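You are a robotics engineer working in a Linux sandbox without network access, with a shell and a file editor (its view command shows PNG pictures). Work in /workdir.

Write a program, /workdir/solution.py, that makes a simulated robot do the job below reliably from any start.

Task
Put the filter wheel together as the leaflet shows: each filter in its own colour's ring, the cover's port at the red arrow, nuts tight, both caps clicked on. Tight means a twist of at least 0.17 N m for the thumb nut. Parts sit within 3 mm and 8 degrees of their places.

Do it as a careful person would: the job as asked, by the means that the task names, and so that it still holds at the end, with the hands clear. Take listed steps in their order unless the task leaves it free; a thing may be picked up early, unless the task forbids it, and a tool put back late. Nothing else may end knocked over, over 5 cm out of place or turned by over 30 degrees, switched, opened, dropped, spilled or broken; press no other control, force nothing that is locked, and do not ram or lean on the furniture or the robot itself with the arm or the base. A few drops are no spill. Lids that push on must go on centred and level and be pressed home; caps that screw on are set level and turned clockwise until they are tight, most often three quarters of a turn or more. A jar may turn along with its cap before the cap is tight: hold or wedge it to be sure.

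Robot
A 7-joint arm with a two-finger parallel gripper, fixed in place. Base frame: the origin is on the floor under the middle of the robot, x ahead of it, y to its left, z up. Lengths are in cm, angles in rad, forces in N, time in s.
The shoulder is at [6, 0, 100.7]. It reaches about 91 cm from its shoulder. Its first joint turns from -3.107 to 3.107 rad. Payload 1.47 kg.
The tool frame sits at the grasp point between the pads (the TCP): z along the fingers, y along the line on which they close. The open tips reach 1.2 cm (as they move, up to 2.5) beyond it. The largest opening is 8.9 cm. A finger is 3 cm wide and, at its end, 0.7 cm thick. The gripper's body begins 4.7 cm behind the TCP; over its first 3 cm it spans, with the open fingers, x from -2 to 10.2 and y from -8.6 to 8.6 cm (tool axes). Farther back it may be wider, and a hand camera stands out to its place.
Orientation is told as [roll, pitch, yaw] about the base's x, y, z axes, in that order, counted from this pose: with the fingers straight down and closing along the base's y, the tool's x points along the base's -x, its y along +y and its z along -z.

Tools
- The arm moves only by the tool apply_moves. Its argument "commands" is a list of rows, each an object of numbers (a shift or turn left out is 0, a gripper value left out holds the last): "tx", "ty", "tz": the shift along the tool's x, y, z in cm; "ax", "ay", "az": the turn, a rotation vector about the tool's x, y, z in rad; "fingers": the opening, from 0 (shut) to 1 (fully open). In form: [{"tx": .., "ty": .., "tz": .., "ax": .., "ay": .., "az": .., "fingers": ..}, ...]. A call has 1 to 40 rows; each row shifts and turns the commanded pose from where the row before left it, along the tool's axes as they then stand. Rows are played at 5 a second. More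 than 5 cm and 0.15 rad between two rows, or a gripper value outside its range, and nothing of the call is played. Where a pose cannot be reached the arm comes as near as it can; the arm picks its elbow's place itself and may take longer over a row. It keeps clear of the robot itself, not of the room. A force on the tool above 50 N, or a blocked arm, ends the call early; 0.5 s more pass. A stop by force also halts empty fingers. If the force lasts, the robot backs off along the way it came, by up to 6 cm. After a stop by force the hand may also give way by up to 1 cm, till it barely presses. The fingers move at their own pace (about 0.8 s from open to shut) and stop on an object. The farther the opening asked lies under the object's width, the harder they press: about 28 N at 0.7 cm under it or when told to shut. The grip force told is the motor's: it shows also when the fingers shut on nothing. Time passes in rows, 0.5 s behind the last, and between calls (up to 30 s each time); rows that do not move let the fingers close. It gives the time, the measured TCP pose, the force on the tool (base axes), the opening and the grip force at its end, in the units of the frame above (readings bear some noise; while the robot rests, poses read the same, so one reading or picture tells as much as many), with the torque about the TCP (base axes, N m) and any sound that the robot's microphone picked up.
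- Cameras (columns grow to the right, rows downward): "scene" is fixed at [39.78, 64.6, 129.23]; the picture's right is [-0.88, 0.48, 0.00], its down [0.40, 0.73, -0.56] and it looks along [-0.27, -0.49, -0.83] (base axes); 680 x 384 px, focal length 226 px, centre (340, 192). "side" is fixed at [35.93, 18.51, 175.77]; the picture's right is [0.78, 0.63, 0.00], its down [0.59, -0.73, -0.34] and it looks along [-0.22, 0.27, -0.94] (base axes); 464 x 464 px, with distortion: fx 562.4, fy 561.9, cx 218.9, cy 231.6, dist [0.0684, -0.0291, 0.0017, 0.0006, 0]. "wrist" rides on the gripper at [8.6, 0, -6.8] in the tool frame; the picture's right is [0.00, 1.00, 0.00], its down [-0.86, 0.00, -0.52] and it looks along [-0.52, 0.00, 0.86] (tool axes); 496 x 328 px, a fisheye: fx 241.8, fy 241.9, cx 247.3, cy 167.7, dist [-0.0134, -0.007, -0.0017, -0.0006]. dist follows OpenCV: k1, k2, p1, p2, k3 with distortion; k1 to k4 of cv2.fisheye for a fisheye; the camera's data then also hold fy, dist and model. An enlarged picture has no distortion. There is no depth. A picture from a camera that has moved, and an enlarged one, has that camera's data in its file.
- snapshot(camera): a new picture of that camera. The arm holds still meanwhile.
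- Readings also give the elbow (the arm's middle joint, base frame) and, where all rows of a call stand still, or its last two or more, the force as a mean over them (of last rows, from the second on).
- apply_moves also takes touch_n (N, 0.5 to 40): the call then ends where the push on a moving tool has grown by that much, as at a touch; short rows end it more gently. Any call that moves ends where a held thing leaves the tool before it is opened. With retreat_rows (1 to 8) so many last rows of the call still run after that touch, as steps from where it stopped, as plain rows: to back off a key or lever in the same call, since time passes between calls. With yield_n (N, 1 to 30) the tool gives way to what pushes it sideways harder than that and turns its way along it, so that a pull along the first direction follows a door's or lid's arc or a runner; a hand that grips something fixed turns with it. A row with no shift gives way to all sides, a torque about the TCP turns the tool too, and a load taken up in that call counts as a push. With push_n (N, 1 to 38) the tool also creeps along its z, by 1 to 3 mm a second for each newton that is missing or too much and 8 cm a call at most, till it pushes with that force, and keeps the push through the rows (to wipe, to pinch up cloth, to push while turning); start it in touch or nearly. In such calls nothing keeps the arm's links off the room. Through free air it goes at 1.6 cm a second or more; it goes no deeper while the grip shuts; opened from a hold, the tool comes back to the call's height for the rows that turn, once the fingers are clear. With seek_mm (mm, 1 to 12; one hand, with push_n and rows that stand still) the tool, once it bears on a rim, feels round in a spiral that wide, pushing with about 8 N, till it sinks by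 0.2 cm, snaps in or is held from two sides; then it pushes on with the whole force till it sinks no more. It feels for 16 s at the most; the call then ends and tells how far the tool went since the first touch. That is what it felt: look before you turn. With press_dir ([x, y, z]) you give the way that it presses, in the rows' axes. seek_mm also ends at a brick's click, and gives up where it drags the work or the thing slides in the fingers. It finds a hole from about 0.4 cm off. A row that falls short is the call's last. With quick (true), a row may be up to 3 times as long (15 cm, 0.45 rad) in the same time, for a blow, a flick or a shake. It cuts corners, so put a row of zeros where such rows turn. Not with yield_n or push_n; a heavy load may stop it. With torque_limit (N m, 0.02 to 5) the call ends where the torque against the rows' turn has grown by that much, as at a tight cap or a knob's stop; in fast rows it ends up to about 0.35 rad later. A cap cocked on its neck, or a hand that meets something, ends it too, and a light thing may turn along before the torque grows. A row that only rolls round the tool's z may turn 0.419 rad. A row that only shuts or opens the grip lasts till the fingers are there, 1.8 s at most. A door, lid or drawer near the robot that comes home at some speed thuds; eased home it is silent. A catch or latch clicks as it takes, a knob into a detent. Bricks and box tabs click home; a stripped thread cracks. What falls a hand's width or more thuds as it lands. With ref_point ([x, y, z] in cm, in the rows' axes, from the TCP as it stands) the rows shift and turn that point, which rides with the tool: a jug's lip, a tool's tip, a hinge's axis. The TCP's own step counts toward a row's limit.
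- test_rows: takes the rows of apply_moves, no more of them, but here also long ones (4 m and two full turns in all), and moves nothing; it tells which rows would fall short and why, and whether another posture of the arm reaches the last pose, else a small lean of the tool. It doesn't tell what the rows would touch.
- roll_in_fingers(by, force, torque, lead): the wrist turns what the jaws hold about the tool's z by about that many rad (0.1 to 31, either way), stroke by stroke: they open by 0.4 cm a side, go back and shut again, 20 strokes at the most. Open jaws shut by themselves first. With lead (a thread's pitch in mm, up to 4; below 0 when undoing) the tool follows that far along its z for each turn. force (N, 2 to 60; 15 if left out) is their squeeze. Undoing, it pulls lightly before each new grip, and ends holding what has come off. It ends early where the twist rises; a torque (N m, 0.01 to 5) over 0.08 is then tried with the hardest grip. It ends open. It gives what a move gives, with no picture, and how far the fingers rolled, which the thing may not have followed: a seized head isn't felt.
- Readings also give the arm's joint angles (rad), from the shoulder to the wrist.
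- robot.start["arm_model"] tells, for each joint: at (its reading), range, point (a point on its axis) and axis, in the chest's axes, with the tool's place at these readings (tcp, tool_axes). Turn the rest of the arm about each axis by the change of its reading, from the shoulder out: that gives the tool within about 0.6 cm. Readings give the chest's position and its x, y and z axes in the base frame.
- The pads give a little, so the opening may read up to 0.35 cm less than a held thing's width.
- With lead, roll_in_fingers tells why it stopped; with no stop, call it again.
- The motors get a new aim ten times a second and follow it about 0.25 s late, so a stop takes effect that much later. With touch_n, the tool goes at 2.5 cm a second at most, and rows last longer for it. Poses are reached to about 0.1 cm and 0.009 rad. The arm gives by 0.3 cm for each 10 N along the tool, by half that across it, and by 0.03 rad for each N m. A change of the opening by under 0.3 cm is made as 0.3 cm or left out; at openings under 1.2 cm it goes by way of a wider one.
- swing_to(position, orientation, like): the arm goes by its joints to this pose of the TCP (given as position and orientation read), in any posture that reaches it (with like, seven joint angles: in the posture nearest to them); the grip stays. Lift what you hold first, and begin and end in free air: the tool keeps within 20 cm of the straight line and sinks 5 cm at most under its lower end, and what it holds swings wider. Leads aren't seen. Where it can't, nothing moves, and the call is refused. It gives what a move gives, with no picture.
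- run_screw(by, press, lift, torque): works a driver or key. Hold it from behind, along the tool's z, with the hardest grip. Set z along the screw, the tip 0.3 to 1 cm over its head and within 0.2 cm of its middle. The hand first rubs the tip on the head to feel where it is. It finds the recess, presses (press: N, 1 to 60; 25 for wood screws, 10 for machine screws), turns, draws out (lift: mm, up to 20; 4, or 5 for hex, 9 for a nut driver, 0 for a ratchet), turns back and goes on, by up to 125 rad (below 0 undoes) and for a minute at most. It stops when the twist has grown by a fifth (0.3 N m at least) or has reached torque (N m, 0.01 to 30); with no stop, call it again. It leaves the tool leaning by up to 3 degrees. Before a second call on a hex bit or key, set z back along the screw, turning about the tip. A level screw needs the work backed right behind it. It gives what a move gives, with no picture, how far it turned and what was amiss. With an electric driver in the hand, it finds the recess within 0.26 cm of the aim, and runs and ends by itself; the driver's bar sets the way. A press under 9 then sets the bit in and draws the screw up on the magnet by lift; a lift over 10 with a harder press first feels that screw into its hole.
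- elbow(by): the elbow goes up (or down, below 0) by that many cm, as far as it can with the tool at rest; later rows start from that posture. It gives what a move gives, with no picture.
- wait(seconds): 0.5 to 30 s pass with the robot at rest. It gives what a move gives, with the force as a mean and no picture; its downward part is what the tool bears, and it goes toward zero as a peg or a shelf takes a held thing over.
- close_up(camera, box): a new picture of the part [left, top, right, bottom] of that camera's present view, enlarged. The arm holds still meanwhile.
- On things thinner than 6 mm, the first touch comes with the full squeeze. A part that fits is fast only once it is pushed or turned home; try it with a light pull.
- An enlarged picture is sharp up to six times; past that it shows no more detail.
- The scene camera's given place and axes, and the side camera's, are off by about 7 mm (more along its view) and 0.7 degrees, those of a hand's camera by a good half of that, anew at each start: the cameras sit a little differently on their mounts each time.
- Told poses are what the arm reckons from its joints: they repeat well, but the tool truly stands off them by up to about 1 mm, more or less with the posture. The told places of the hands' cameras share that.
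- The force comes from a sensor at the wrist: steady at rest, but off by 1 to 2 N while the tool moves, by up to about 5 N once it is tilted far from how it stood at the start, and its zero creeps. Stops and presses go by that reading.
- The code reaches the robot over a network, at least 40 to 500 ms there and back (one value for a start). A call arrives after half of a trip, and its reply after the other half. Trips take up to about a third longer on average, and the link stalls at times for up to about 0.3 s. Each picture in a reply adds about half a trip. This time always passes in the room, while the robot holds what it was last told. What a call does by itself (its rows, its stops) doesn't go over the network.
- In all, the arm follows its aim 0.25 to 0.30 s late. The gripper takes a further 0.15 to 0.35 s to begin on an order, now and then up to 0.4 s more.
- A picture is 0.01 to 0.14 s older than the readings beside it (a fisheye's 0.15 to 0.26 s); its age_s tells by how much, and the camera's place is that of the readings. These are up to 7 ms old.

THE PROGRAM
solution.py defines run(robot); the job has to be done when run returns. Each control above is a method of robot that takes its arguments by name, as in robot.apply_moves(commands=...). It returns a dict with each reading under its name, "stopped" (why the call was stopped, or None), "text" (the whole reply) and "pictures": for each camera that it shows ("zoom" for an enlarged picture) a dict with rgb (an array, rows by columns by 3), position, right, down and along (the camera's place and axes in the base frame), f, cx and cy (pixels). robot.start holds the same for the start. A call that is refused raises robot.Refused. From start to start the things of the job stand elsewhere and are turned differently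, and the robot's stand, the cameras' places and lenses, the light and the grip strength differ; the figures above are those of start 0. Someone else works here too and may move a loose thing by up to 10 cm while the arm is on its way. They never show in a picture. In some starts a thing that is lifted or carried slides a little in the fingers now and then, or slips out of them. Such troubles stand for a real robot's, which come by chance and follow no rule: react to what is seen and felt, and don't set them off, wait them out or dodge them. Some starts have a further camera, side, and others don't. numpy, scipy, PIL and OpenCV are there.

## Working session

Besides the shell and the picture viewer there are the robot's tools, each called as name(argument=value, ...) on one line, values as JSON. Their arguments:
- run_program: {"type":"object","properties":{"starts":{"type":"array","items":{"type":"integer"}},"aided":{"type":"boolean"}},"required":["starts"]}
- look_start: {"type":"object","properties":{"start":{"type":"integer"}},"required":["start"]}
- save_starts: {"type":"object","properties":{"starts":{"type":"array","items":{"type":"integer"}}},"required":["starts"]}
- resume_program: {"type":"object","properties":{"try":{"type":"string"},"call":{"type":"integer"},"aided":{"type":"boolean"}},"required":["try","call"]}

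Start 0 reads:
time_s: 0.0
position: [40.61, 20.88, 105.11]
orientation: [-0.002, 0.0, 0.0]
wrist_force: [0.0, 0.0, 0.0]
torque: [0.0, 0.0, 0.0]
grip_width: 8.88
grasp_force: 0.1
joint angles: [0.93, -0.271, -0.337, 2.063, -0.093, 1.337, -2.517]
elbow: [5.61, -3.51, 130.31]
chest position: [0.01, 0.01, 100.71]
chest axes: [[1.0, -0.0002, 0.0], [0.0002, 1.0, 0.0], [0.0, 0.0, 1.0]]
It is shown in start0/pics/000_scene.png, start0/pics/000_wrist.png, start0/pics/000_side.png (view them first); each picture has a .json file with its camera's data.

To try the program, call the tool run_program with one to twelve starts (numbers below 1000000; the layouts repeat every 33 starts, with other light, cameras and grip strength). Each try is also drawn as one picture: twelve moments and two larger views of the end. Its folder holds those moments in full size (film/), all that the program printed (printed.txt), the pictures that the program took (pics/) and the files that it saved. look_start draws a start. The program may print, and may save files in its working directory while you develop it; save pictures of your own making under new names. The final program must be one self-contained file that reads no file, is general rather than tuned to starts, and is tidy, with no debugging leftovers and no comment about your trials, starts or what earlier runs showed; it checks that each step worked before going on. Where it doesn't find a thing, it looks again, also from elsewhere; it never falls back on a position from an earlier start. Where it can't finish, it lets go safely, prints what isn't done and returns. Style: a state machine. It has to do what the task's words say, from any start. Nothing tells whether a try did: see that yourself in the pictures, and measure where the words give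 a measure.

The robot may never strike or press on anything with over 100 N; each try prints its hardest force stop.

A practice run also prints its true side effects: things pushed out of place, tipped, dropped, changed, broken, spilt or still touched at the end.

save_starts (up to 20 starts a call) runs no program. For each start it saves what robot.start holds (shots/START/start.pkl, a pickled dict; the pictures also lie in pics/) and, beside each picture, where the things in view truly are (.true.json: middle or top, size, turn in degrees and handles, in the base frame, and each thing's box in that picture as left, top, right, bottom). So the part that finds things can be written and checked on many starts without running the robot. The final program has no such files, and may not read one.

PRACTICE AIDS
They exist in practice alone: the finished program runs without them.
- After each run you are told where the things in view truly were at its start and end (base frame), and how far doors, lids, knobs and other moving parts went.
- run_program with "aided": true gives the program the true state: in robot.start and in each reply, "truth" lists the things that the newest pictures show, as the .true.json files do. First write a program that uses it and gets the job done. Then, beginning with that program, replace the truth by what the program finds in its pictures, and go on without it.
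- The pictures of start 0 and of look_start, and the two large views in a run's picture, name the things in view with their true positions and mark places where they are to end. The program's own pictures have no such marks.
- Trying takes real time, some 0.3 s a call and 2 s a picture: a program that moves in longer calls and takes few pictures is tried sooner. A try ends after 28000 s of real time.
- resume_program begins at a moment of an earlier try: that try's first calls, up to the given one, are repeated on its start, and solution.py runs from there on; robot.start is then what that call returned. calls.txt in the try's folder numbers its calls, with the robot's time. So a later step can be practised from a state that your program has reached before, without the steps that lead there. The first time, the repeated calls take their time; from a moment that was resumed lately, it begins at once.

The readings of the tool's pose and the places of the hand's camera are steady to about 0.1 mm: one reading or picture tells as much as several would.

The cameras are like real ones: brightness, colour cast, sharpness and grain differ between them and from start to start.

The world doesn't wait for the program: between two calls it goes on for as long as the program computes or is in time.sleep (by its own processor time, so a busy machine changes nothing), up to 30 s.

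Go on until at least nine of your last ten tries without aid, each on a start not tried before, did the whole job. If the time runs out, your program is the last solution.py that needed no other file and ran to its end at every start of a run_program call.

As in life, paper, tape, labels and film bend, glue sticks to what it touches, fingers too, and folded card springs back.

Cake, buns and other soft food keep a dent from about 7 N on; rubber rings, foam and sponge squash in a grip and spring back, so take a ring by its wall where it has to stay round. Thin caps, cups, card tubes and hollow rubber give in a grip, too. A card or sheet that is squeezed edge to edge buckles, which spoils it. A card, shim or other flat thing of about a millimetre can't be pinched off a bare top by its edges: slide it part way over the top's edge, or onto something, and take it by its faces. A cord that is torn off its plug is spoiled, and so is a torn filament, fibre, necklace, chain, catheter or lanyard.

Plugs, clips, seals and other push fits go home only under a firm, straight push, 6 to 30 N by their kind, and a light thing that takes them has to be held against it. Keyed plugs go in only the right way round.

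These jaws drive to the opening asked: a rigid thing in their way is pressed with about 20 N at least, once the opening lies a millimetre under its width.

```bash
cd /workdir; ls -laR . | head -50; for f in start0/pics/*.json; do echo $f; cat $f; echo; done; nproc; python3 -V
```

```text
.:
total 16
drwxr-xr-x  4 agent agent 4096 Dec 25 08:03 .
drwxr-xr-x 22 root  root  4096 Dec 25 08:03 ..
drwxr-xr-x  2 agent agent 4096 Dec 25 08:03 pics
drwxr-xr-x  3 agent agent 4096 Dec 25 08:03 start0

./pics:
total 8
drwxr-xr-x 2 agent agent 4096 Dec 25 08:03 .
drwxr-xr-x 4 agent agent 4096 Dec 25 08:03 ..

./start0:
total 12
drwxr-xr-x 3 agent agent 4096 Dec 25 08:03 .
drwxr-xr-x 4 agent agent 4096 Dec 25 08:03 ..
drwxr-xr-x 2 agent agent 4096 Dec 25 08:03 pics

./start0/pics:
total 916
drwxr-xr-x 2 agent agent   4096 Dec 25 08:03 .
drwxr-xr-x 3 agent agent   4096 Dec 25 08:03 ..
-rw-r--r-- 1 agent agent    193 Jan  1  1970 000_scene.json
-rw-r--r-- 1 agent agent 387194 Jan  1  1970 000_scene.png
-rw-r--r-- 1 agent agent    273 Jan  1  1970 000_side.json
-rw-r--r-- 1 agent agent 302936 Jan  1  1970 000_side.png
-rw-r--r-- 1 agent agent    272 Jan  1  1970 000_wrist.json
-rw-r--r-- 1 agent agent 222807 Jan  1  1970 000_wrist.png
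start0/pics/000_scene.json
{"position": [39.78, 64.6, 129.23], "right": [-0.8776, 0.4793, 0.0], "down": [0.3961, 0.7252, -0.5632], "along": [-0.27, -0.4943, -0.8263], "f": 226.3, "cx": 340.0, "cy": 192.0, "age_s": 0.115}
start0/pics/000_side.json
{"position": [35.93, 18.51, 175.77], "right": [0.7765, 0.6302, 0.0], "down": [0.5919, -0.7293, -0.3431], "along": [-0.2162, 0.2664, -0.9393], "f": 562.4, "cx": 218.9, "cy": 231.6, "fy": 561.9, "dist": [0.0684, -0.0291, 0.0017, 0.0006, 0], "model": "radial", "age_s": 0.128}
start0/pics/000_wrist.json
{"position": [31.95, 20.99, 111.92], "right": [0.0017, 1.0, -0.001], "down": [0.8559, -0.0009, 0.5171], "along": [0.5171, -0.0017, -0.8559], "f": 241.8, "cx": 247.3, "cy": 167.7, "fy": 241.9, "dist": [-0.0134, -0.007, -0.0017, -0.0006], "model": "fisheye", "age_s": 0.187}
2
Python 3.13.15
```

View /workdir/start0/pics/000_scene.png

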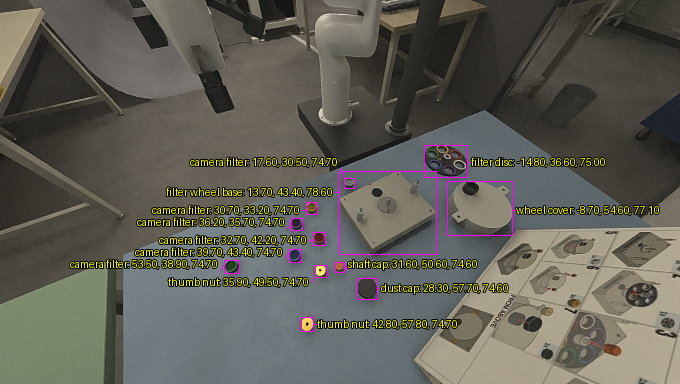

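View /workdir/start0/pics/000_wrist.png

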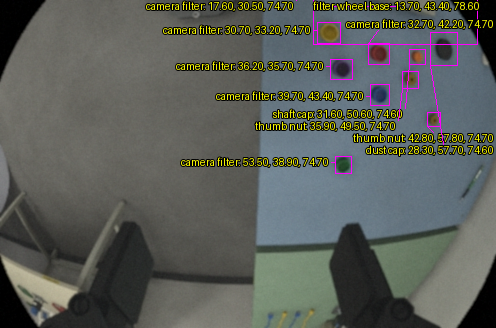

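View /workdir/start0/pics/000_side.png

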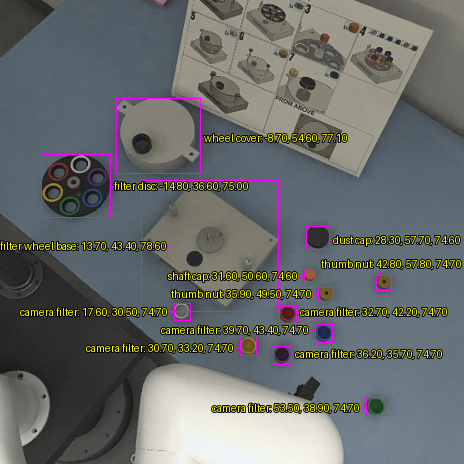

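save_starts(starts=[0,1,2,3,4,5,6,7,8,9,10,11,12,13,14,15,16,17,18,19])

```text
shots/0: start.pkl, pics/000_scene.true.json, pics/000_wrist.true.json, pics/000_side.true.json
shots/1: start.pkl, pics/000_scene.true.json, pics/000_wrist.true.json, pics/000_side.true.json
shots/2: start.pkl, pics/000_scene.true.json, pics/000_wrist.true.json, pics/000_side.true.json
shots/3: start.pkl, pics/000_scene.true.json, pics/000_wrist.true.json, pics/000_side.true.json
shots/4: start.pkl, pics/000_scene.true.json, pics/000_wrist.true.json, pics/000_side.true.json
shots/5: start.pkl, pics/000_scene.true.json, pics/000_wrist.true.json, pics/000_side.true.json
shots/6: start.pkl, pics/000_scene.true.json, pics/000_wrist.true.json, pics/000_side.true.json
shots/7: start.pkl, pics/000_scene.true.json, pics/000_wrist.true.json, pics/000_side.true.json
shots/8: start.pkl, pics/000_scene.true.json, pics/000_wrist.true.json, pics/000_side.true.json
shots/9: start.pkl, pics/000_scene.true.json, pics/000_wrist.true.json, pics/000_side.true.json
shots/10: start.pkl, pics/000_scene.true.json, pics/000_wrist.true.json, pics/000_side.true.json
shots/11: start.pkl, pics/000_scene.true.json, pics/000_wrist.true.json, pics/000_side.true.json
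shots/12: start.pkl, pics/000_scene.true.json, pics/000_wrist.true.json, pics/000_side.true.json
shots/13: start.pkl, pics/000_scene.true.json, pics/000_wrist.true.json, pics/000_side.true.json
shots/14: start.pkl, pics/000_scene.true.json, pics/000_wrist.true.json, pics/000_side.true.json
shots/15: start.pkl, pics/000_scene.true.json, pics/000_wrist.true.json, pics/000_side.true.json
shots/16: start.pkl, pics/000_scene.true.json, pics/000_wrist.true.json, pics/000_side.true.json
shots/17: start.pkl, pics/000_scene.true.json, pics/000_wrist.true.json, pics/000_side.true.json
shots/18: start.pkl, pics/000_scene.true.json, pics/000_wrist.true.json, pics/000_side.true.json
shots/19: start.pkl, pics/000_scene.true.json, pics/000_wrist.true.json, pics/000_side.true.json
```

save_starts(starts=[20,21,22,23,24,25,26,27,28,29,30,31,32])

```text
shots/20: start.pkl, pics/000_scene.true.json, pics/000_wrist.true.json, pics/000_side.true.json
shots/21: start.pkl, pics/000_scene.true.json, pics/000_wrist.true.json, pics/000_side.true.json
shots/22: start.pkl, pics/000_scene.true.json, pics/000_wrist.true.json, pics/000_side.true.json
shots/23: start.pkl, pics/000_scene.true.json, pics/000_wrist.true.json, pics/000_side.true.json
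shots/24: start.pkl, pics/000_scene.true.json, pics/000_wrist.true.json, pics/000_side.true.json
shots/25: start.pkl, pics/000_scene.true.json, pics/000_wrist.true.json, pics/000_side.true.json
shots/26: start.pkl, pics/000_scene.true.json, pics/000_wrist.true.json, pics/000_side.true.json
shots/27: start.pkl, pics/000_scene.true.json, pics/000_wrist.true.json, pics/000_side.true.json
shots/28: start.pkl, pics/000_scene.true.json, pics/000_wrist.true.json, pics/000_side.true.json
shots/29: start.pkl, pics/000_scene.true.json, pics/000_wrist.true.json, pics/000_side.true.json
shots/30: start.pkl, pics/000_scene.true.json, pics/000_wrist.true.json, pics/000_side.true.json
shots/31: start.pkl, pics/000_scene.true.json, pics/000_wrist.true.json, pics/000_side.true.json
shots/32: start.pkl, pics/000_scene.true.json, pics/000_wrist.true.json, pics/000_side.true.json
```

```bash
cd /workdir; ls shots/0/pics; cat shots/0/pics/000_scene.true.json; echo; python3 -c "
import pickle
d=pickle.load(open('shots/0/start.pkl','rb'))
for k,v in d.items():
    if k=='pictures':
        for c,p in v.items(): print(c,{a:(b if a!='rgb' else b.shape) for a,b in p.items()})
    else: print(k,repr(v))
"; python3 -c "import cv2,scipy,numpy;print(cv2.__version__,scipy.__version__,numpy.__version__)"; pip list 2>/dev/null
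```

```text
000_scene.json
000_scene.png
000_scene.true.json
000_side.json
000_side.png
000_side.true.json
000_wrist.json
000_wrist.png
000_wrist.true.json
{"time_s": 0.0, "things": [{"name": "filter wheel base", "centre": [13.7, 43.4, 78.6], "size": [20.0, 16.0, 9.3], "yaw": 1.0, "tilt": 0, "foot_top_z": [74.0, 83.3], "box": [339, 171, 436, 254]}, {"name": "filter disc", "centre": [-14.8, 36.6, 75.0], "size": [13.2, 13.2, 2.0], "yaw": -89.0, "tilt": 0, "foot_top_z": [74.0, 76.0], "box": [424, 145, 467, 177]}, {"name": "camera filter", "centre": [32.7, 42.2, 74.7], "size": [2.8, 2.8, 1.4], "yaw": -4.0, "tilt": 0, "foot_top_z": [74.0, 75.4], "box": [313, 232, 325, 245]}, {"name": "camera filter", "centre": [30.7, 33.2, 74.7], "size": [2.8, 2.8, 1.4], "yaw": 74.0, "tilt": 0, "foot_top_z": [74.0, 75.4], "box": [306, 202, 317, 214]}, {"name": "camera filter", "centre": [53.5, 38.9, 74.7], "size": [2.8, 2.8, 1.4], "yaw": 174.0, "tilt": 0, "foot_top_z": [74.0, 75.4], "box": [224, 260, 239, 273]}, {"name": "camera filter", "centre": [39.7, 43.4, 74.7], "size": [2.8, 2.8, 1.4], "yaw": 20.0, "tilt": 0, "foot_top_z": [74.0, 75.4], "box": [289, 249, 301, 262]}, {"name": "camera filter", "centre": [36.2, 35.7, 74.7], "size": [2.8, 2.8, 1.4], "yaw": -112.0, "tilt": 0, "foot_top_z": [74.0, 75.4], "box": [291, 218, 302, 230]}, {"name": "camera filter", "centre": [17.6, 30.5, 74.7], "size": [2.8, 2.8, 1.4], "yaw": 109.0, "tilt": 0, "foot_top_z": [74.0, 75.4], "box": [344, 178, 354, 188]}, {"name": "wheel cover", "centre": [-8.7, 54.6, 77.1], "size": [19.4, 14.5, 6.2], "yaw": 1.0, "tilt": 0, "foot_top_z": [74.0, 80.2], "box": [447, 181, 512, 235]}, {"name": "shaft cap", "centre": [31.6, 50.6, 74.6], "size": [2.0, 2.0, 1.2], "yaw": -60.0, "tilt": 0, "foot_top_z": [74.0, 75.2], "box": [335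, 262, 344, 272]}, {"name": "thumb nut", "centre": [35.9, 49.5, 74.7], "size": [2.4, 2.4, 1.4], "yaw": -7.0, "tilt": 0, "foot_top_z": [74.0, 75.4], "box": [315, 265, 326, 277]}, {"name": "thumb nut", "centre": [42.8, 57.8, 74.7], "size": [2.4, 2.4, 1.4], "yaw": 2.0, "tilt": 0, "foot_top_z": [74.0, 75.4], "box": [301, 317, 313, 331]}, {"name": "dust cap", "centre": [28.3, 57.7, 74.6], "size": [4.2, 4.2, 1.2], "yaw": -79.0, "tilt": 0, "foot_top_z": [74.0, 75.2], "box": [357, 278, 377, 299]}]}
stopped None
text 'time_s: 0.0\nposition: [40.61, 20.88, 105.11]\norientation: [-0.002, 0.0, 0.0]\nwrist_force: [0.0, 0.0, 0.0]\ntorque: [0.0, 0.0, 0.0]\ngrip_width: 8.88\ngrasp_force: 0.1\njoint angles: [0.93, -0.271, -0.337, 2.063, -0.093, 1.337, -2.517]\nelbow: [5.61, -3.51, 130.31]\nchest position: [0.01, 0.01, 100.71]\nchest axes: [[1.0, -0.0002, 0.0], [0.0002, 1.0, 0.0], [0.0, 0.0, 1.0]]'
time_s 0.0
position [40.61, 20.88, 105.11]
orientation [-0.002, 0.0, 0.0]
wrist_force [0.0, 0.0, 0.0]
torque [0.0, 0.0, 0.0]
grip_width 8.88
grasp_force 0.1
joint angles [0.93, -0.271, -0.337, 2.063, -0.093, 1.337, -2.517]
elbow [5.61, -3.51, 130.31]
chest position [0.01, 0.01, 100.71]
chest axes [[1.0, -0.0002, 0.0], [0.0002, 1.0, 0.0], [0.0, 0.0, 1.0]]
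scene {'position': array([ 39.78,  64.6 , 129.23]), 'right': array([-0.8776,  0.4793,  0.    ]), 'down': array([ 0.3961,  0.7252, -0.5632]), 'along': array([-0.27  , -0.4943, -0.8263]), 'f': 226.3, 'cx': 340.0, 'cy': 192.0, 'age_s': 0.115, 'rgb': (384, 680, 3)}
wrist {'position': array([ 31.95,  20.99, 111.92]), 'right': array([ 0.0017,  1.    , -0.001 ]), 'down': array([ 0.8559, -0.0009,  0.5171]), 'along': array([ 0.5171, -0.0017, -0.8559]), 'f': 241.8, 'cx': 247.3, 'cy': 167.7, 'fy': 241.9, 'dist': array([-0.0134, -0.007 , -0.0017, -0.0006]), 'model': 'fisheye', 'age_s': 0.187, 'rgb': (328, 496, 3)}
side {'position': array([ 35.93,  18.51, 175.77]), 'right': array([0.7765, 0.6302, 0.    ]), 'down': array([ 0.5919, -0.7293, -0.3431]), 'along': array([-0.2162,  0.2664, -0.9393]), 'f': 562.4, 'cx': 218.9, 'cy': 231.6, 'fy': 561.9, 'dist': array([ 0.0684, -0.0291,  0.0017,  0.0006,  0.    ]), 'model': 'radial', 'age_s': 0.128, 'rgb': (464, 464, 3)}
arm_model {'at': [0.92974, -0.27105, -0.33755, 2.06315, -0.09198, 1.33657, -2.51676], 'range': [[-3.05433, 3.05433], [-2.02458, 2.05949], [-3.05433, 3.05433], [-0.05236, 3.15905], [-3.05433, 3.05433], [-1.65806, 3.10669], [-3.05433, 3.05433]], 'point': [[6.0, 0.0, 0.0], [6.0, 0.0, 0.0], [1.31, -6.29, 28.23], [5.56, -3.5, 29.56], [34.44, 16.47, 29.09], [34.44, 16.47, 29.09], [40.6, 20.9, 19.38]], 'axis': [[0.0, 0.0, 1.0], [-0.8015, 0.598, 0.0], [-0.1601, -0.2146, 0.9635], [-0.5655, 0.82, 0.0887], [0.7887, 0.569, -0.2328], [-0.5852, 0.8109, -0.0007], [-0.0002, -0.001, -1.0]], 'slides': [False, False, False, False, False, False, False], 'tcp': [40.6, 20.89, 4.4], 'tool_axes': [[-1.0, -0.0003, 0.0002], [-0.0003, 1.0, -0.001], [-0.0002, -0.001, -1.0]]}
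4.12.0 1.16.1 2.3.5
```

```bash
cd /workdir; mkdir -p w; cat > w/sum.py <<'E'
import pickle,json,glob,numpy as np
from PIL import Image
for s in range(33):
    d=pickle.load(open(f'shots/{s}/start.pkl','rb'))
    th={}
    for f in glob.glob(f'shots/{s}/pics/*.true.json'):
        for t in json.load(open(f))['things']:
            th[(t['name'],tuple(t['centre']))]=t
    print(s,d['position'],d['orientation'],d['chest position'],list(d['pictures']), np.round(d['pictures']['scene']['position']),d['pictures']['scene']['f'],d['pictures']['scene']['rgb'].shape, np.round(d['pictures']['side']['position']) if 'side' in d['pictures'] else None)
    print('    ',' | '.join(f"{t['name'].split()[-1]} {t['centre']} {t['yaw']:.0f}" +(str(t['size']) if t['name'].split()[-1] in('base','disc','cover') else '') for t in th.values()))
E
python3 w/sum.py
```

```text
0 [40.61, 20.88, 105.11] [-0.002, 0.0, 0.0] [0.01, 0.01, 100.71] ['scene', 'wrist', 'side'] [ 40.  65. 129.] 226.3 (384, 680, 3) [ 36.  19. 176.]
     base [13.7, 43.4, 78.6] 1[20.0, 16.0, 9.3] | disc [-14.8, 36.6, 75.0] -89[13.2, 13.2, 2.0] | filter [32.7, 42.2, 74.7] -4 | filter [30.7, 33.2, 74.7] 74 | filter [53.5, 38.9, 74.7] 174 | filter [39.7, 43.4, 74.7] 20 | filter [36.2, 35.7, 74.7] -112 | filter [17.6, 30.5, 74.7] 109 | cover [-8.7, 54.6, 77.1] 1[19.4, 14.5, 6.2] | cap [31.6, 50.6, 74.6] -60 | nut [35.9, 49.5, 74.7] -7 | nut [42.8, 57.8, 74.7] 2 | cap [28.3, 57.7, 74.6] -79
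1 [-5.61, 44.88, 101.71] [0.0, 0.0, 0.0] [0.01, -0.01, 100.7] ['scene', 'wrist', 'side'] [  5.  65. 129.] 274.5 (384, 680, 3) [ 16.  12. 182.]
     base [18.0, 47.2, 78.6] 3[20.0, 16.0, 9.3] | disc [-3.2, 35.2, 75.0] 7[13.2, 13.2, 2.0] | filter [42.7, 38.4, 74.7] 102 | filter [28.4, 34.7, 74.7] -61 | filter [51.3, 34.3, 74.7] -152 | filter [49.2, 40.1, 74.7] -169 | filter [43.7, 27.9, 74.7] 88 | filter [35.4, 40.7, 74.7] 139 | cover [-6.0, 59.6, 77.1] 7[19.4, 14.5, 6.2] | cap [37.5, 58.3, 74.6] 159 | nut [35.7, 46.9, 74.7] -15 | nut [47.3, 50.6, 74.7] -34 | cap [21.5, 64.4, 74.6] 46
2 [23.55, 35.61, 99.64] [-0.002, 0.0, -0.004] [-0.01, -0.0, 100.7] ['scene', 'wrist', 'side'] [  5.  50. 129.] 258.9 (384, 680, 3) [ 56.   6. 214.]
     base [16.5, 49.8, 78.6] -89[20.0, 16.0, 9.3] | disc [-2.4, 33.5, 75.0] 58[13.2, 13.2, 2.0] | filter [32.9, 49.2, 74.7] -39 | filter [17.6, 34.9, 74.7] 132 | filter [55.7, 36.8, 74.7] 178 | filter [54.2, 53.6, 74.7] 152 | filter [31.6, 29.5, 74.7] -123 | filter [37.2, 38.9, 74.7] -74 | cover [-5.4, 61.6, 77.1] 1[19.4, 14.5, 6.2] | cap [29.5, 39.5, 74.6] -9 | nut [43.5, 58.3, 74.7] 28 | nut [41.4, 51.9, 74.7] -130 | cap [34.9, 57.2, 74.6] 98 | leaflet [29.6, 75.1, 87.3] 4
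3 [-1.08, 53.12, 100.86] [-0.002, 0.0, 0.0] [-0.02, -0.01, 100.71] ['scene', 'wrist', 'side'] [ 40.  65. 145.] 286.5 (384, 680, 3) [ 20.  26. 182.]
     base [17.9, 58.7, 78.6] 85[20.0, 16.0, 9.3] | disc [-6.1, 37.8, 75.0] -21[13.2, 13.2, 2.0] | filter [42.2, 50.7, 74.7] 22 | filter [26.7, 42.5, 74.7] 146 | filter [54.0, 38.5, 74.7] -60 | filter [50.7, 54.9, 74.7] -147 | filter [24.6, 34.0, 74.7] -48 | filter [31.3, 48.1, 74.7] -15 | cover [-3.5, 62.4, 77.1] 5[19.4, 14.5, 6.2] | cap [29.7, 53.9, 74.6] 80 | nut [42.0, 41.7, 74.7] -175 | nut [37.0, 43.6, 74.7] 100 | cap [38.6, 62.9, 74.6] 174 | leaflet [25.4, 83.7, 87.3] -5
4 [6.91, 49.32, 105.14] [0.0, 0.0, -0.002] [-0.02, 0.01, 100.71] ['scene', 'wrist', 'side'] [ 40.  65. 145.] 255.8 (384, 680, 3) [ 21.  25. 178.]
     base [11.4, 41.7, 78.6] 96[20.0, 16.0, 9.3] | disc [-10.6, 32.9, 75.0] 142[13.2, 13.2, 2.0] | filter [24.7, 37.8, 74.7] -62 | filter [24.5, 32.1, 74.7] 148 | filter [40.4, 27.6, 74.7] 7 | filter [36.8, 42.1, 74.7] -133 | filter [32.8, 33.8, 74.7] 152 | filter [29.8, 42.4, 74.7] 1 | cover [-9.8, 52.0, 77.1] -3[19.4, 14.5, 6.2] | cap [16.8, 58.2, 74.6] -58 | nut [34.2, 48.8, 74.7] 23 | nut [44.7, 51.9, 74.7] 140 | cap [25.4, 61.3, 74.6] -74 | leaflet [4.5, 79.6, 87.3] -5
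5 [8.68, 40.83, 106.21] [0.0, -0.002, 0.0] [0.01, 0.01, 100.7] ['scene', 'wrist', 'side'] [ 22.  65. 145.] 248.3 (384, 680, 3) [ 16.  20. 182.]
     base [20.3, 39.5, 78.6] 78[20.0, 16.0, 9.3] | disc [-5.7, 33.4, 75.0] 29[13.2, 13.2, 2.0] | filter [39.2, 41.4, 74.7] 2 | filter [34.3, 30.0, 74.7] 105 | filter [52.0, 31.9, 74.7] -56 | filter [49.1, 47.0, 74.7] -32 | filter [33.5, 35.4, 74.7] -90 | filter [34.5, 41.8, 74.7] -15 | cover [-7.3, 58.8, 77.1] 0[19.4, 14.5, 6.2] | cap [31.9, 58.7, 74.6] -19 | nut [39.8, 48.4, 74.7] -169 | nut [49.7, 55.3, 74.7] -21 | cap [14.7, 58.3, 74.6] 10
6 [37.76, 27.25, 109.51] [0.0, 0.0, 0.0] [-0.01, 0.01, 100.69] ['scene', 'wrist', 'side'] [  5.  65. 145.] 205.9 (384, 680, 3) [ 13.  32. 183.]
     base [12.2, 48.9, 78.6] -78[20.0, 16.0, 9.3] | disc [-11.2, 37.3, 75.0] 179[13.2, 13.2, 2.0] | filter [37.5, 46.1, 74.7] 2 | filter [27.1, 53.2, 74.7] -13 | filter [47.4, 38.0, 74.7] 171 | filter [47.1, 44.1, 74.7] 74 | filter [32.4, 37.7, 74.7] -60 | filter [29.5, 42.5, 74.7] -2 | cover [-13.5, 60.5, 77.1] 15[19.4, 14.5, 6.2] | cap [33.4, 57.6, 74.6] 159 | nut [27.2, 70.6, 74.7] -63 | nut [45.1, 56.6, 74.7] -150 | cap [37.6, 68.3, 74.6] -20
7 [22.5, 35.54, 110.28] [0.0, 0.0, -0.001] [-0.01, 0.01, 100.71] ['scene', 'wrist', 'side'] [ 40.  50. 145.] 258.3 (384, 680, 3) [ 44.  37. 181.]
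     base [14.8, 54.3, 78.6] 90[20.0, 16.0, 9.3] | disc [-17.6, 47.5, 75.0] -91[13.2, 13.2, 2.0] | filter [35.5, 51.0, 74.7] -42 | filter [23.9, 38.1, 74.7] 96 | filter [45.3, 41.4, 74.7] 172 | filter [52.6, 41.3, 74.7] -50 | filter [37.1, 44.7, 74.7] -48 | filter [28.3, 52.6, 74.7] 58 | cover [-8.5, 71.5, 77.1] 3[19.4, 14.5, 6.2] | cap [31.4, 61.9, 74.6] -4 | nut [30.3, 67.0, 74.7] 82 | nut [45.3, 57.3, 74.7] 1 | cap [44.2, 51.8, 74.6] 77
8 [31.19, 24.68, 100.09] [0.002, -0.005, -0.002] [-0.0, 0.0, 100.7] ['scene', 'wrist', 'side'] [ 22.  65. 145.] 247.1 (384, 680, 3) [ 29.  46. 186.]
     base [18.0, 53.3, 78.6] -2[20.0, 16.0, 9.3] | disc [-14.3, 44.4, 75.0] -158[13.2, 13.2, 2.0] | filter [45.7, 41.4, 74.7] 92 | filter [24.7, 41.0, 74.7] -163 | filter [51.2, 44.2, 74.7] 98 | filter [41.4, 62.3, 74.7] 72 | filter [32.2, 41.8, 74.7] -148 | filter [32.9, 50.0, 74.7] -145 | cover [-12.9, 69.2, 77.1] -178[19.4, 14.5, 6.2] | cap [34.7, 59.1, 74.6] 22 | nut [39.9, 55.5, 74.7] -128 | nut [47.9, 61.2, 74.7] 13 | cap [36.0, 68.5, 74.6] -87
9 [2.95, 50.65, 109.15] [0.0, 0.0, 0.0] [0.02, -0.01, 100.7] ['scene', 'wrist', 'side'] [ 40.  50. 129.] 208.9 (384, 680, 3) [ 39.  26. 173.]
     base [8.1, 58.1, 78.6] -84[20.0, 16.0, 9.3] | disc [-15.2, 38.6, 75.0] -58[13.2, 13.2, 2.0] | filter [19.7, 35.5, 74.7] -4 | filter [21.8, 40.8, 74.7] 46 | filter [42.9, 34.5, 74.7] 97 | filter [38.1, 39.2, 74.7] 6 | filter [30.2, 38.8, 74.7] 72 | filter [21.1, 46.3, 74.7] 171 | cover [-17.9, 57.6, 77.1] 2[19.4, 14.5, 6.2] | cap [28.7, 52.2, 74.6] 4 | nut [15.6, 41.3, 74.7] 56 | nut [31.0, 57.4, 74.7] 120 | cap [22.4, 61.4, 74.6] 74 | leaflet [6.5, 84.6, 87.3] 3
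10 [47.16, 20.9, 108.62] [0.0, 0.0, 0.0] [0.01, 0.0, 100.71] ['scene', 'wrist', 'side'] [ 40.  50. 145.] 253.5 (384, 680, 3) [ 39.  20. 178.]
     base [12.4, 51.6, 78.6] 85[20.0, 16.0, 9.3] | disc [-12.3, 35.3, 75.0] 5[13.2, 13.2, 2.0] | filter [34.7, 43.7, 74.7] -6 | filter [19.9, 37.3, 74.7] 122 | filter [50.2, 32.8, 74.7] 47 | filter [51.9, 45.4, 74.7] -152 | filter [36.8, 30.7, 74.7] 0 | filter [31.5, 36.8, 74.7] 6 | cover [-10.3, 54.0, 77.1] 2[19.4, 14.5, 6.2] | cap [28.9, 48.5, 74.6] -3 | nut [27.0, 53.7, 74.7] -176 | nut [41.9, 42.2, 74.7] 39 | cap [38.6, 59.3, 74.6] -5
11 [21.0, 41.2, 104.37] [0.0, 0.0, 0.0] [0.01, 0.01, 100.7] ['scene', 'wrist', 'side'] [ 40.  65. 129.] 262.2 (384, 680, 3) [ 26.  53. 179.]
     base [25.4, 49.5, 78.6] 2[20.0, 16.0, 9.3] | disc [-1.5, 36.8, 75.0] -179[13.2, 13.2, 2.0] | filter [47.6, 48.2, 74.7] -36 | filter [31.9, 37.0, 74.7] -74 | filter [50.2, 27.1, 74.7] -22 | filter [56.0, 45.4, 74.7] 95 | filter [49.5, 34.8, 74.7] -78 | filter [29.0, 31.2, 74.7] 101 | cover [-1.8, 53.8, 77.1] 8[19.4, 14.5, 6.2] | cap [38.6, 53.4, 74.6] -96 | nut [41.3, 58.4, 74.7] 0 | nut [55.1, 52.4, 74.7] 142 | cap [49.0, 59.8, 74.6] -17 | leaflet [19.4, 78.0, 87.3] -11
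12 [23.39, 42.73, 104.52] [0.0, 0.0, 0.001] [-0.0, 0.01, 100.7] ['scene', 'wrist', 'side'] [ 22.  65. 145.] 262.7 (384, 680, 3) [ 50.  -2. 209.]
     base [25.6, 54.6, 78.6] 85[20.0, 16.0, 9.3] | disc [0.6, 37.6, 75.0] 90[13.2, 13.2, 2.0] | filter [49.4, 48.5, 74.7] 26 | filter [32.8, 35.8, 74.7] -114 | filter [56.0, 34.9, 74.7] -153 | filter [59.6, 41.1, 74.7] 74 | filter [48.5, 36.3, 74.7] 48 | filter [42.2, 42.7, 74.7] 7 | cover [-1.3, 56.0, 77.1] 19[19.4, 14.5, 6.2] | cap [39.4, 38.2, 74.6] -20 | nut [47.8, 56.5, 74.7] -114 | nut [52.6, 58.3, 74.7] 124 | cap [39.9, 58.7, 74.6] -80 | leaflet [25.8, 79.6, 87.3] -3
13 [14.59, 47.03, 102.95] [0.0, 0.002, -0.002] [-0.02, 0.01, 100.69] ['scene', 'wrist', 'side'] [ 40.  65. 145.] 288.4 (384, 680, 3) [ 38.  19. 182.]
     base [37.1, 53.2, 78.6] -43[20.0, 16.0, 9.3] | disc [13.5, 52.3, 75.0] 41[13.2, 13.2, 2.0] | filter [52.4, 35.2, 74.7] -66 | filter [29.1, 32.1, 74.7] 103 | filter [46.3, 18.2, 74.7] -132 | filter [56.6, 26.5, 74.7] 76 | filter [39.1, 22.6, 74.7] 40 | filter [31.2, 40.6, 74.7] -26 | cover [24.5, 75.4, 77.1] -20[19.4, 14.5, 6.2] | cap [46.2, 38.7, 74.6] 65 | nut [61.7, 36.6, 74.7] -154 | nut [68.2, 33.7, 74.7] 101 | cap [59.3, 43.3, 74.6] 6
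14 [3.81, 38.25, 104.9] [0.0, 0.0, 0.0] [-0.0, -0.0, 100.73] ['scene', 'wrist', 'side'] [ 40.  65. 129.] 209.6 (384, 680, 3) [ 53.  20. 179.]
     base [23.3, 46.1, 78.6] 1[20.0, 16.0, 9.3] | disc [1.6, 37.4, 75.0] -104[13.2, 13.2, 2.0] | filter [49.1, 45.0, 74.7] -46 | filter [30.0, 34.1, 74.7] -17 | filter [62.5, 33.7, 74.7] -73 | filter [57.2, 30.9, 74.7] 167 | filter [38.6, 31.3, 74.7] 112 | filter [40.3, 46.3, 74.7] -5 | cover [-1.1, 57.0, 77.1] 176[19.4, 14.5, 6.2] | cap [39.1, 58.9, 74.6] 60 | nut [44.6, 51.1, 74.7] -64 | nut [60.2, 47.1, 74.7] 116 | cap [44.5, 67.6, 74.6] -137
15 [44.81, 25.59, 102.82] [-0.002, 0.0, -0.002] [0.01, 0.01, 100.7] ['scene', 'wrist', 'side'] [ 22.  65. 129.] 205.9 (384, 680, 3) [  8.   4. 180.]
     base [15.2, 51.4, 78.6] -68[20.0, 16.0, 9.3] | disc [-6.0, 36.1, 75.0] -176[13.2, 13.2, 2.0] | filter [45.4, 46.3, 74.7] -173 | filter [16.3, 33.9, 74.7] -93 | filter [38.5, 38.3, 74.7] 14 | filter [54.9, 47.4, 74.7] -66 | filter [44.3, 33.6, 74.7] -99 | filter [32.2, 55.3, 74.7] 7 | cover [-12.0, 56.2, 77.1] 16[19.4, 14.5, 6.2] | cap [29.7, 48.5, 74.6] 13 | nut [33.2, 37.2, 74.7] 25 | nut [35.7, 50.5, 74.7] 98 | cap [42.4, 60.5, 74.6] 98
16 [45.27, 28.33, 99.33] [0.0, 0.0, 0.0] [-0.0, -0.01, 100.69] ['scene', 'wrist', 'side'] [  5.  65. 129.] 209.4 (384, 680, 3) [ 46.  26. 178.]
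     base [14.2, 53.7, 78.6] -96[20.0, 16.0, 9.3] | disc [-11.0, 38.0, 75.0] -48[13.2, 13.2, 2.0] | filter [36.4, 40.1, 74.7] 15 | filter [20.3, 33.1, 74.7] 29 | filter [40.5, 48.3, 74.7] -137 | filter [48.4, 59.8, 74.7] -110 | filter [29.2, 36.0, 74.7] -147 | filter [21.3, 38.4, 74.7] 1 | cover [-12.7, 59.8, 77.1] 21[19.4, 14.5, 6.2] | cap [19.4, 68.1, 74.6] -26 | nut [27.6, 60.8, 74.7] -125 | nut [40.8, 58.8, 74.7] 74 | cap [31.6, 68.9, 74.6] 95
17 [10.34, 50.43, 101.91] [0.0, 0.0, 0.0] [-0.01, -0.01, 100.69] ['scene', 'wrist', 'side'] [ 40.  65. 129.] 220.6 (384, 680, 3) [ 22.   2. 212.]
     base [12.8, 44.4, 78.6] 99[20.0, 16.0, 9.3] | disc [-6.4, 35.2, 75.0] 167[13.2, 13.2, 2.0] | filter [29.0, 31.5, 74.7] 104 | filter [19.5, 28.7, 74.7] 60 | filter [47.2, 28.0, 74.7] 132 | filter [44.2, 36.3, 74.7] 119 | filter [40.4, 47.3, 74.7] -37 | filter [27.7, 41.5, 74.7] -175 | cover [-12.7, 53.7, 77.1] 0[19.4, 14.5, 6.2] | cap [16.3, 59.3, 74.6] -56 | nut [36.5, 56.4, 74.7] -111 | nut [46.5, 48.4, 74.7] 132 | cap [34.7, 64.0, 74.6] -125 | leaflet [3.2, 76.7, 87.3] -8
18 [16.09, 32.53, 106.12] [0.0, 0.0, 0.0] [-0.0, 0.02, 100.71] ['scene', 'wrist', 'side'] [ 22.  65. 145.] 233.1 (384, 680, 3) [ 26.  48. 185.]
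     base [24.0, 45.5, 78.6] 0[20.0, 16.0, 9.3] | disc [4.1, 35.7, 75.0] -93[13.2, 13.2, 2.0] | filter [44.8, 43.7, 74.7] -90 | filter [31.8, 31.7, 74.7] -65 | filter [55.4, 32.7, 74.7] 42 | filter [53.5, 55.3, 74.7] -135 | filter [43.9, 37.3, 74.7] -10 | filter [41.9, 52.3, 74.7] 15 | cover [-7.8, 56.6, 77.1] 97[19.4, 14.5, 6.2] | cap [38.7, 45.9, 74.6] -48 | nut [44.6, 58.9, 74.7] -123 | nut [47.6, 54.1, 74.7] -170 | cap [38.2, 59.8, 74.6] 38
19 [43.04, 31.72, 102.9] [0.002, -0.002, 0.0] [0.01, -0.03, 100.69] ['scene', 'wrist', 'side'] [ 22.  65. 145.] 238.3 (384, 680, 3) [ -3.  26. 181.]
     base [16.2, 46.7, 78.6] -103[20.0, 16.0, 9.3] | disc [-4.0, 35.0, 75.0] -69[13.2, 13.2, 2.0] | filter [40.0, 42.8, 74.7] -123 | filter [36.8, 37.1, 74.7] -69 | filter [48.7, 38.7, 74.7] -93 | filter [48.0, 51.8, 74.7] -70 | filter [36.1, 31.6, 74.7] -99 | filter [31.1, 41.6, 74.7] -9 | cover [-6.7, 58.1, 77.1] 6[19.4, 14.5, 6.2] | cap [31.4, 48.5, 74.6] -10 | nut [30.8, 57.1, 74.7] -15 | nut [55.9, 41.8, 74.7] 143 | cap [40.7, 50.6, 74.6] 118
20 [15.95, 33.3, 105.07] [0.0, 0.0, 0.0] [-0.01, 0.0, 100.7] ['scene', 'wrist', 'side'] [  5.  65. 145.] 241.8 (384, 680, 3) [ 23.  22. 182.]
     base [13.8, 52.2, 78.6] -2[20.0, 16.0, 9.3] | disc [-7.7, 41.0, 75.0] 83[13.2, 13.2, 2.0] | filter [37.5, 59.7, 74.7] 39 | filter [16.6, 35.1, 74.7] 81 | filter [45.6, 45.8, 74.7] -12 | filter [50.8, 47.3, 74.7] -110 | filter [21.8, 33.6, 74.7] -41 | filter [29.5, 46.8, 74.7] 100 | cover [-12.8, 59.8, 77.1] 9[19.4, 14.5, 6.2] | cap [28.5, 54.9, 74.6] 34 | nut [34.8, 43.9, 74.7] 7 | nut [35.4, 65.5, 74.7] 80 | cap [22.8, 65.6, 74.6] 40
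21 [36.74, 28.19, 109.37] [0.0, 0.0, 0.0] [-0.01, 0.02, 100.7] ['scene', 'wrist', 'side'] [  5.  65. 145.] 275.7 (384, 680, 3) [ -4.  19. 179.]
     base [14.6, 48.8, 78.6] -126[20.0, 16.0, 9.3] | disc [-13.1, 32.3, 75.0] -141[13.2, 13.2, 2.0] | filter [37.7, 46.8, 74.7] -21 | filter [21.3, 29.8, 74.7] 72 | filter [46.6, 33.7, 74.7] 27 | filter [53.8, 49.2, 74.7] -57 | filter [41.6, 28.4, 74.7] 116 | filter [32.7, 44.4, 74.7] 3 | cover [-11.4, 50.7, 77.1] -1[19.4, 14.5, 6.2] | cap [32.0, 50.0, 74.6] 2 | nut [31.7, 55.3, 74.7] -18 | nut [47.3, 51.7, 74.7] -47 | cap [31.5, 67.4, 74.6] -175
22 [-0.88, 40.49, 99.99] [0.0, 0.0, 0.0] [0.01, 0.01, 100.69] ['scene', 'wrist', 'side'] [  5.  50. 145.] 205.9 (384, 680, 3) [ 23.  29. 181.]
     base [26.5, 45.5, 78.6] -84[20.0, 16.0, 9.3] | disc [2.2, 41.4, 75.0] 70[13.2, 13.2, 2.0] | filter [45.1, 54.7, 74.7] 141 | filter [45.6, 45.6, 74.7] -13 | filter [62.8, 35.9, 74.7] -85 | filter [52.9, 57.3, 74.7] -45 | filter [42.7, 40.1, 74.7] 111 | filter [38.9, 54.0, 74.7] -11 | cover [1.6, 61.4, 77.1] -176[19.4, 14.5, 6.2] | cap [43.6, 60.2, 74.6] 133 | nut [32.5, 61.3, 74.7] 21 | nut [51.3, 50.2, 74.7] -130 | cap [40.0, 66.8, 74.6] 107
23 [17.03, 47.53, 100.9] [0.0, 0.0, 0.0] [-0.01, 0.01, 100.7] ['scene', 'wrist', 'side'] [  5.  65. 129.] 267.7 (384, 680, 3) [ 12.  40. 180.]
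     base [12.2, 50.3, 78.6] -176[20.0, 16.0, 9.3] | disc [-11.6, 50.8, 75.0] -176[13.2, 13.2, 2.0] | filter [41.3, 53.9, 74.7] 75 | filter [28.9, 49.0, 74.7] -147 | filter [45.7, 48.9, 74.7] -16 | filter [48.1, 54.6, 74.7] -43 | filter [35.8, 45.5, 74.7] -176 | filter [33.8, 55.6, 74.7] 135 | cover [-5.5, 70.4, 77.1] -11[19.4, 14.5, 6.2] | cap [28.1, 68.6, 74.6] -138 | nut [38.2, 66.3, 74.7] 18 | nut [36.8, 77.4, 74.7] 155 | cap [19.2, 71.1, 74.6] -159
24 [-5.35, 41.13, 108.02] [0.0, -0.002, 0.0] [0.0, -0.0, 100.7] ['scene', 'wrist', 'side'] [ 40. -49. 130.] 205.9 (384, 680, 3) [ 23.  25. 180.]
     base [28.4, 35.2, 78.6] 88[20.0, 16.0, 9.3] | disc [5.9, 35.5, 75.0] 178[13.2, 13.2, 2.0] | filter [48.0, 45.0, 74.7] -97 | filter [43.1, 31.6, 74.7] 70 | filter [55.3, 30.2, 74.7] 71 | filter [55.7, 41.0, 74.7] 50 | filter [47.5, 50.5, 74.7] -20 | filter [41.6, 46.7, 74.7] 69 | cover [5.4, 59.3, 77.1] 177[19.4, 14.5, 6.2] | cap [21.8, 60.7, 74.6] -55 | nut [35.0, 54.9, 74.7] 125 | nut [55.1, 59.4, 74.7] 180 | cap [33.0, 61.1, 74.6] -144
25 [19.77, 36.21, 104.14] [0.0, 0.0, 0.0] [-0.01, 0.01, 100.7] ['scene', 'wrist', 'side'] [  5.  65. 129.] 249.8 (384, 680, 3) [-24.  25. 176.]
     base [8.0, 46.8, 78.6] 3[20.0, 16.0, 9.3] | disc [-14.1, 36.8, 75.0] -94[13.2, 13.2, 2.0] | filter [31.1, 43.9, 74.7] 110 | filter [16.4, 34.8, 74.7] -23 | filter [38.6, 34.9, 74.7] -157 | filter [37.4, 53.3, 74.7] 162 | filter [27.7, 36.8, 74.7] -168 | filter [18.1, 59.1, 74.7] -178 | cover [-17.0, 57.2, 77.1] -149[19.4, 14.5, 6.2] | cap [24.7, 54.2, 74.6] 16 | nut [28.6, 61.9, 74.7] 46 | nut [36.5, 66.2, 74.7] -81 | cap [11.5, 66.0, 74.6] -10
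26 [24.83, 27.63, 101.63] [0.0, 0.0, 0.0] [0.0, 0.01, 100.7] ['scene', 'wrist', 'side'] [ 40.  50. 145.] 311.1 (384, 680, 3) [ 26. -11. 179.]
     base [49.1, 22.3, 78.6] -45[20.0, 16.0, 9.3] | disc [26.1, 29.1, 75.0] -20[13.2, 13.2, 2.0] | filter [72.1, 6.1, 74.7] -175 | filter [39.0, 10.4, 74.7] -99 | filter [49.6, -2.4, 74.7] -54 | filter [66.8, -5.1, 74.7] -73 | filter [65.3, 10.6, 74.7] -28 | filter [62.4, 4.6, 74.7] -110 | cover [37.3, 48.3, 77.1] -30[19.4, 14.5, 6.2] | cap [60.8, 12.5, 74.6] -45 | nut [68.9, 19.5, 74.7] -55 | nut [79.4, 12.7, 74.7] -8 | cap [65.9, 28.9, 74.6] 111
27 [36.61, 13.88, 109.25] [0.0, 0.0, 0.0] [-0.0, -0.01, 100.69] ['scene', 'wrist', 'side'] [ 40.  50. 145.] 208.7 (384, 680, 3) [ 10.  20. 182.]
     base [18.7, 49.0, 78.6] -3[20.0, 16.0, 9.3] | disc [-3.6, 39.0, 75.0] 22[13.2, 13.2, 2.0] | filter [44.3, 52.3, 74.7] -25 | filter [25.8, 33.6, 74.7] -112 | filter [45.6, 33.3, 74.7] 78 | filter [38.4, 37.7, 74.7] 169 | filter [33.6, 34.8, 74.7] -90 | filter [37.8, 47.9, 74.7] 110 | cover [-6.9, 63.4, 77.1] 7[19.4, 14.5, 6.2] | cap [32.6, 56.7, 74.6] -9 | nut [39.6, 58.9, 74.7] -52 | nut [46.0, 61.0, 74.7] 54 | cap [26.1, 64.1, 74.6] 87
28 [-0.21, 37.12, 100.13] [0.0, 0.0, 0.0] [0.03, 0.01, 100.7] ['scene', 'wrist', 'side'] [ 22.  65. 129.] 205.9 (384, 680, 3) [ 38.  26. 178.]
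     base [13.3, 46.7, 78.6] 3[20.0, 16.0, 9.3] | disc [-14.4, 33.4, 75.0] 156[13.2, 13.2, 2.0] | filter [36.6, 31.9, 74.7] 31 | filter [17.7, 34.4, 74.7] 88 | filter [34.5, 48.4, 74.7] 11 | filter [44.1, 54.4, 74.7] -156 | filter [28.1, 32.9, 74.7] -2 | filter [18.4, 28.1, 74.7] 80 | cover [-13.6, 55.2, 77.1] 13[19.4, 14.5, 6.2] | cap [29.6, 41.6, 74.6] -9 | nut [32.5, 54.2, 74.7] -79 | nut [28.2, 45.5, 74.7] 1 | cap [24.8, 61.2, 74.6] -159
29 [26.41, 43.84, 103.52] [-0.002, 0.002, 0.0] [0.0, 0.0, 100.7] ['scene', 'wrist', 'side'] [  5.  65. 129.] 205.9 (384, 680, 3) [ 35.  16. 182.]
     base [25.2, 51.2, 78.6] 1[20.0, 16.0, 9.3] | disc [4.9, 38.0, 75.0] 91[13.2, 13.2, 2.0] | filter [47.5, 46.1, 74.7] -83 | filter [36.8, 35.7, 74.7] 108 | filter [57.5, 37.5, 74.7] 70 | filter [55.4, 53.1, 74.7] -7 | filter [44.7, 38.4, 74.7] -159 | filter [41.9, 46.5, 74.7] 0 | cover [-6.7, 60.1, 77.1] -141[19.4, 14.5, 6.2] | cap [39.2, 53.6, 74.6] -28 | nut [46.7, 55.2, 74.7] -43 | nut [52.7, 64.3, 74.7] -7 | cap [37.9, 65.2, 74.6] -135
30 [9.69, 36.19, 102.3] [0.0, 0.0, 0.0] [-0.0, -0.01, 100.7] ['scene', 'wrist', 'side'] [ 40. -50. 145.] 205.9 (384, 680, 3) [ 61.  17. 213.]
     base [24.2, 52.3, 78.6] -88[20.0, 16.0, 9.3] | disc [2.1, 34.4, 75.0] 17[13.2, 13.2, 2.0] | filter [51.6, 39.3, 74.7] -29 | filter [28.9, 33.3, 74.7] 35 | filter [58.9, 42.1, 74.7] 90 | filter [49.1, 46.9, 74.7] -37 | filter [36.6, 31.0, 74.7] -150 | filter [41.2, 37.4, 74.7] 71 | cover [0.0, 55.5, 77.1] -16[19.4, 14.5, 6.2] | cap [41.7, 43.3, 74.6] -101 | nut [51.6, 52.9, 74.7] 104 | nut [61.9, 51.8, 74.7] 60 | cap [46.4, 65.3, 74.6] -152
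31 [41.32, 30.73, 106.75] [0.0, 0.0, 0.0] [-0.01, -0.0, 100.69] ['scene', 'wrist', 'side'] [  5.  65. 145.] 235.2 (384, 680, 3) [ 47.  53. 216.]
     base [26.0, 36.7, 78.6] -178[20.0, 16.0, 9.3] | disc [4.4, 31.5, 75.0] -52[13.2, 13.2, 2.0] | filter [51.9, 48.6, 74.7] -33 | filter [44.8, 32.3, 74.7] 30 | filter [62.8, 40.6, 74.7] -63 | filter [60.6, 46.0, 74.7] 145 | filter [55.1, 40.7, 74.7] 24 | filter [36.9, 53.0, 74.7] -101 | cover [-2.7, 51.8, 77.1] -174[19.4, 14.5, 6.2] | cap [45.9, 39.3, 74.6] -117 | nut [42.8, 61.2, 74.7] -8 | nut [57.9, 62.7, 74.7] -107 | cap [43.3, 54.4, 74.6] 80
32 [0.58, 42.16, 104.99] [0.0, 0.0, 0.001] [-0.02, 0.01, 100.7] ['scene', 'wrist', 'side'] [ 40.  50. 145.] 259.6 (384, 680, 3) [ 29.   2. 174.]
     base [19.0, 42.9, 78.6] -3[20.0, 16.0, 9.3] | disc [-7.1, 34.8, 75.0] 143[13.2, 13.2, 2.0] | filter [32.7, 30.8, 74.7] 14 | filter [26.4, 29.6, 74.7] -107 | filter [54.3, 43.9, 74.7] 12 | filter [47.9, 50.8, 74.7] 110 | filter [33.4, 39.2, 74.7] 4 | filter [35.3, 45.3, 74.7] -55 | cover [-2.8, 53.7, 77.1] -1[19.4, 14.5, 6.2] | cap [27.4, 54.2, 74.6] -20 | nut [48.5, 45.3, 74.7] 127 | nut [42.7, 49.1, 74.7] -63 | cap [37.8, 55.9, 74.6] 4 | leaflet [22.8, 73.4, 87.3] -2
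```

```bash
cd /workdir; cat > w/mont.py <<'E'
import sys,numpy as np
from PIL import Image,ImageDraw
def mont(files,out,cols=3,scale=1.0,labels=None):
    ims=[Image.open(f).convert('RGB') if isinstance(f,str) else Image.fromarray(f) for f in files]
    ims=[i.resize((int(i.width*scale),int(i.height*scale)),Image.LANCZOS) for i in ims]
    w=max(i.width for i in ims);h=max(i.height for i in ims)
    rows=(len(ims)+cols-1)//cols
    M=Image.new('RGB',(w*cols,h*rows))
    for k,i in enumerate(ims):
        M.paste(i,((k%cols)*w,(k//cols)*h))
        if labels: ImageDraw.Draw(M).text(((k%cols)*w+3,(k//cols)*h+3),str(labels[k]),fill=(255,255,0))
    M.save(out)
if __name__=='__main__':
    out=sys.argv[1];cols=int(sys.argv[2]);sc=float(sys.argv[3])
    mont(sys.argv[4:],out,cols,sc,[f[-40:] for f in sys.argv[4:]])
E
python3 w/mont.py w/a.png 3 0.9 $(for i in 1 2 3 4 5 6 13 24 26 30 31 9; do echo shots/$i/pics/000_scene.png; done)
cat > solution.py <<'E'
def run(robot):
    r=robot.close_up(camera='side',box=[170,0,440,180])
    print(r['text']); print({k:v for k,v in r['pictures']['zoom'].items() if k!='rgb'}, r['pictures']['zoom']['rgb'].shape)
    robot.close_up(camera='side',box=[175,0,305,110])
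    robot.close_up(camera='side',box=[290,0,440,110])
    robot.close_up(camera='side',box=[260,60,410,180])
    robot.close_up(camera='side',box=[140,180,280,320])
    robot.close_up(camera='side',box=[35,145,115,225])
    robot.close_up(camera='side',box=[110,90,205,185])
    robot.close_up(camera='side',box=[230,220,400,380])
    r=robot.close_up(camera='scene',box=[330,160,440,260])
    print(r['text']); print({k:v for k,v in r['pictures']['zoom'].items() if k!='rgb'}, r['pictures']['zoom']['rgb'].shape)
    robot.close_up(camera='scene',box=[410,220,680,384])
    r=robot.close_up(camera='wrist',box=[300,10,460,120])
    print(r['text']); print({k:v for k,v in r['pictures']['zoom'].items() if k!='rgb'}, r['pictures']['zoom']['rgb'].shape)
    print([m for m in dir(robot) if not m.startswith('_')])
E
```

```text
(no output)
```

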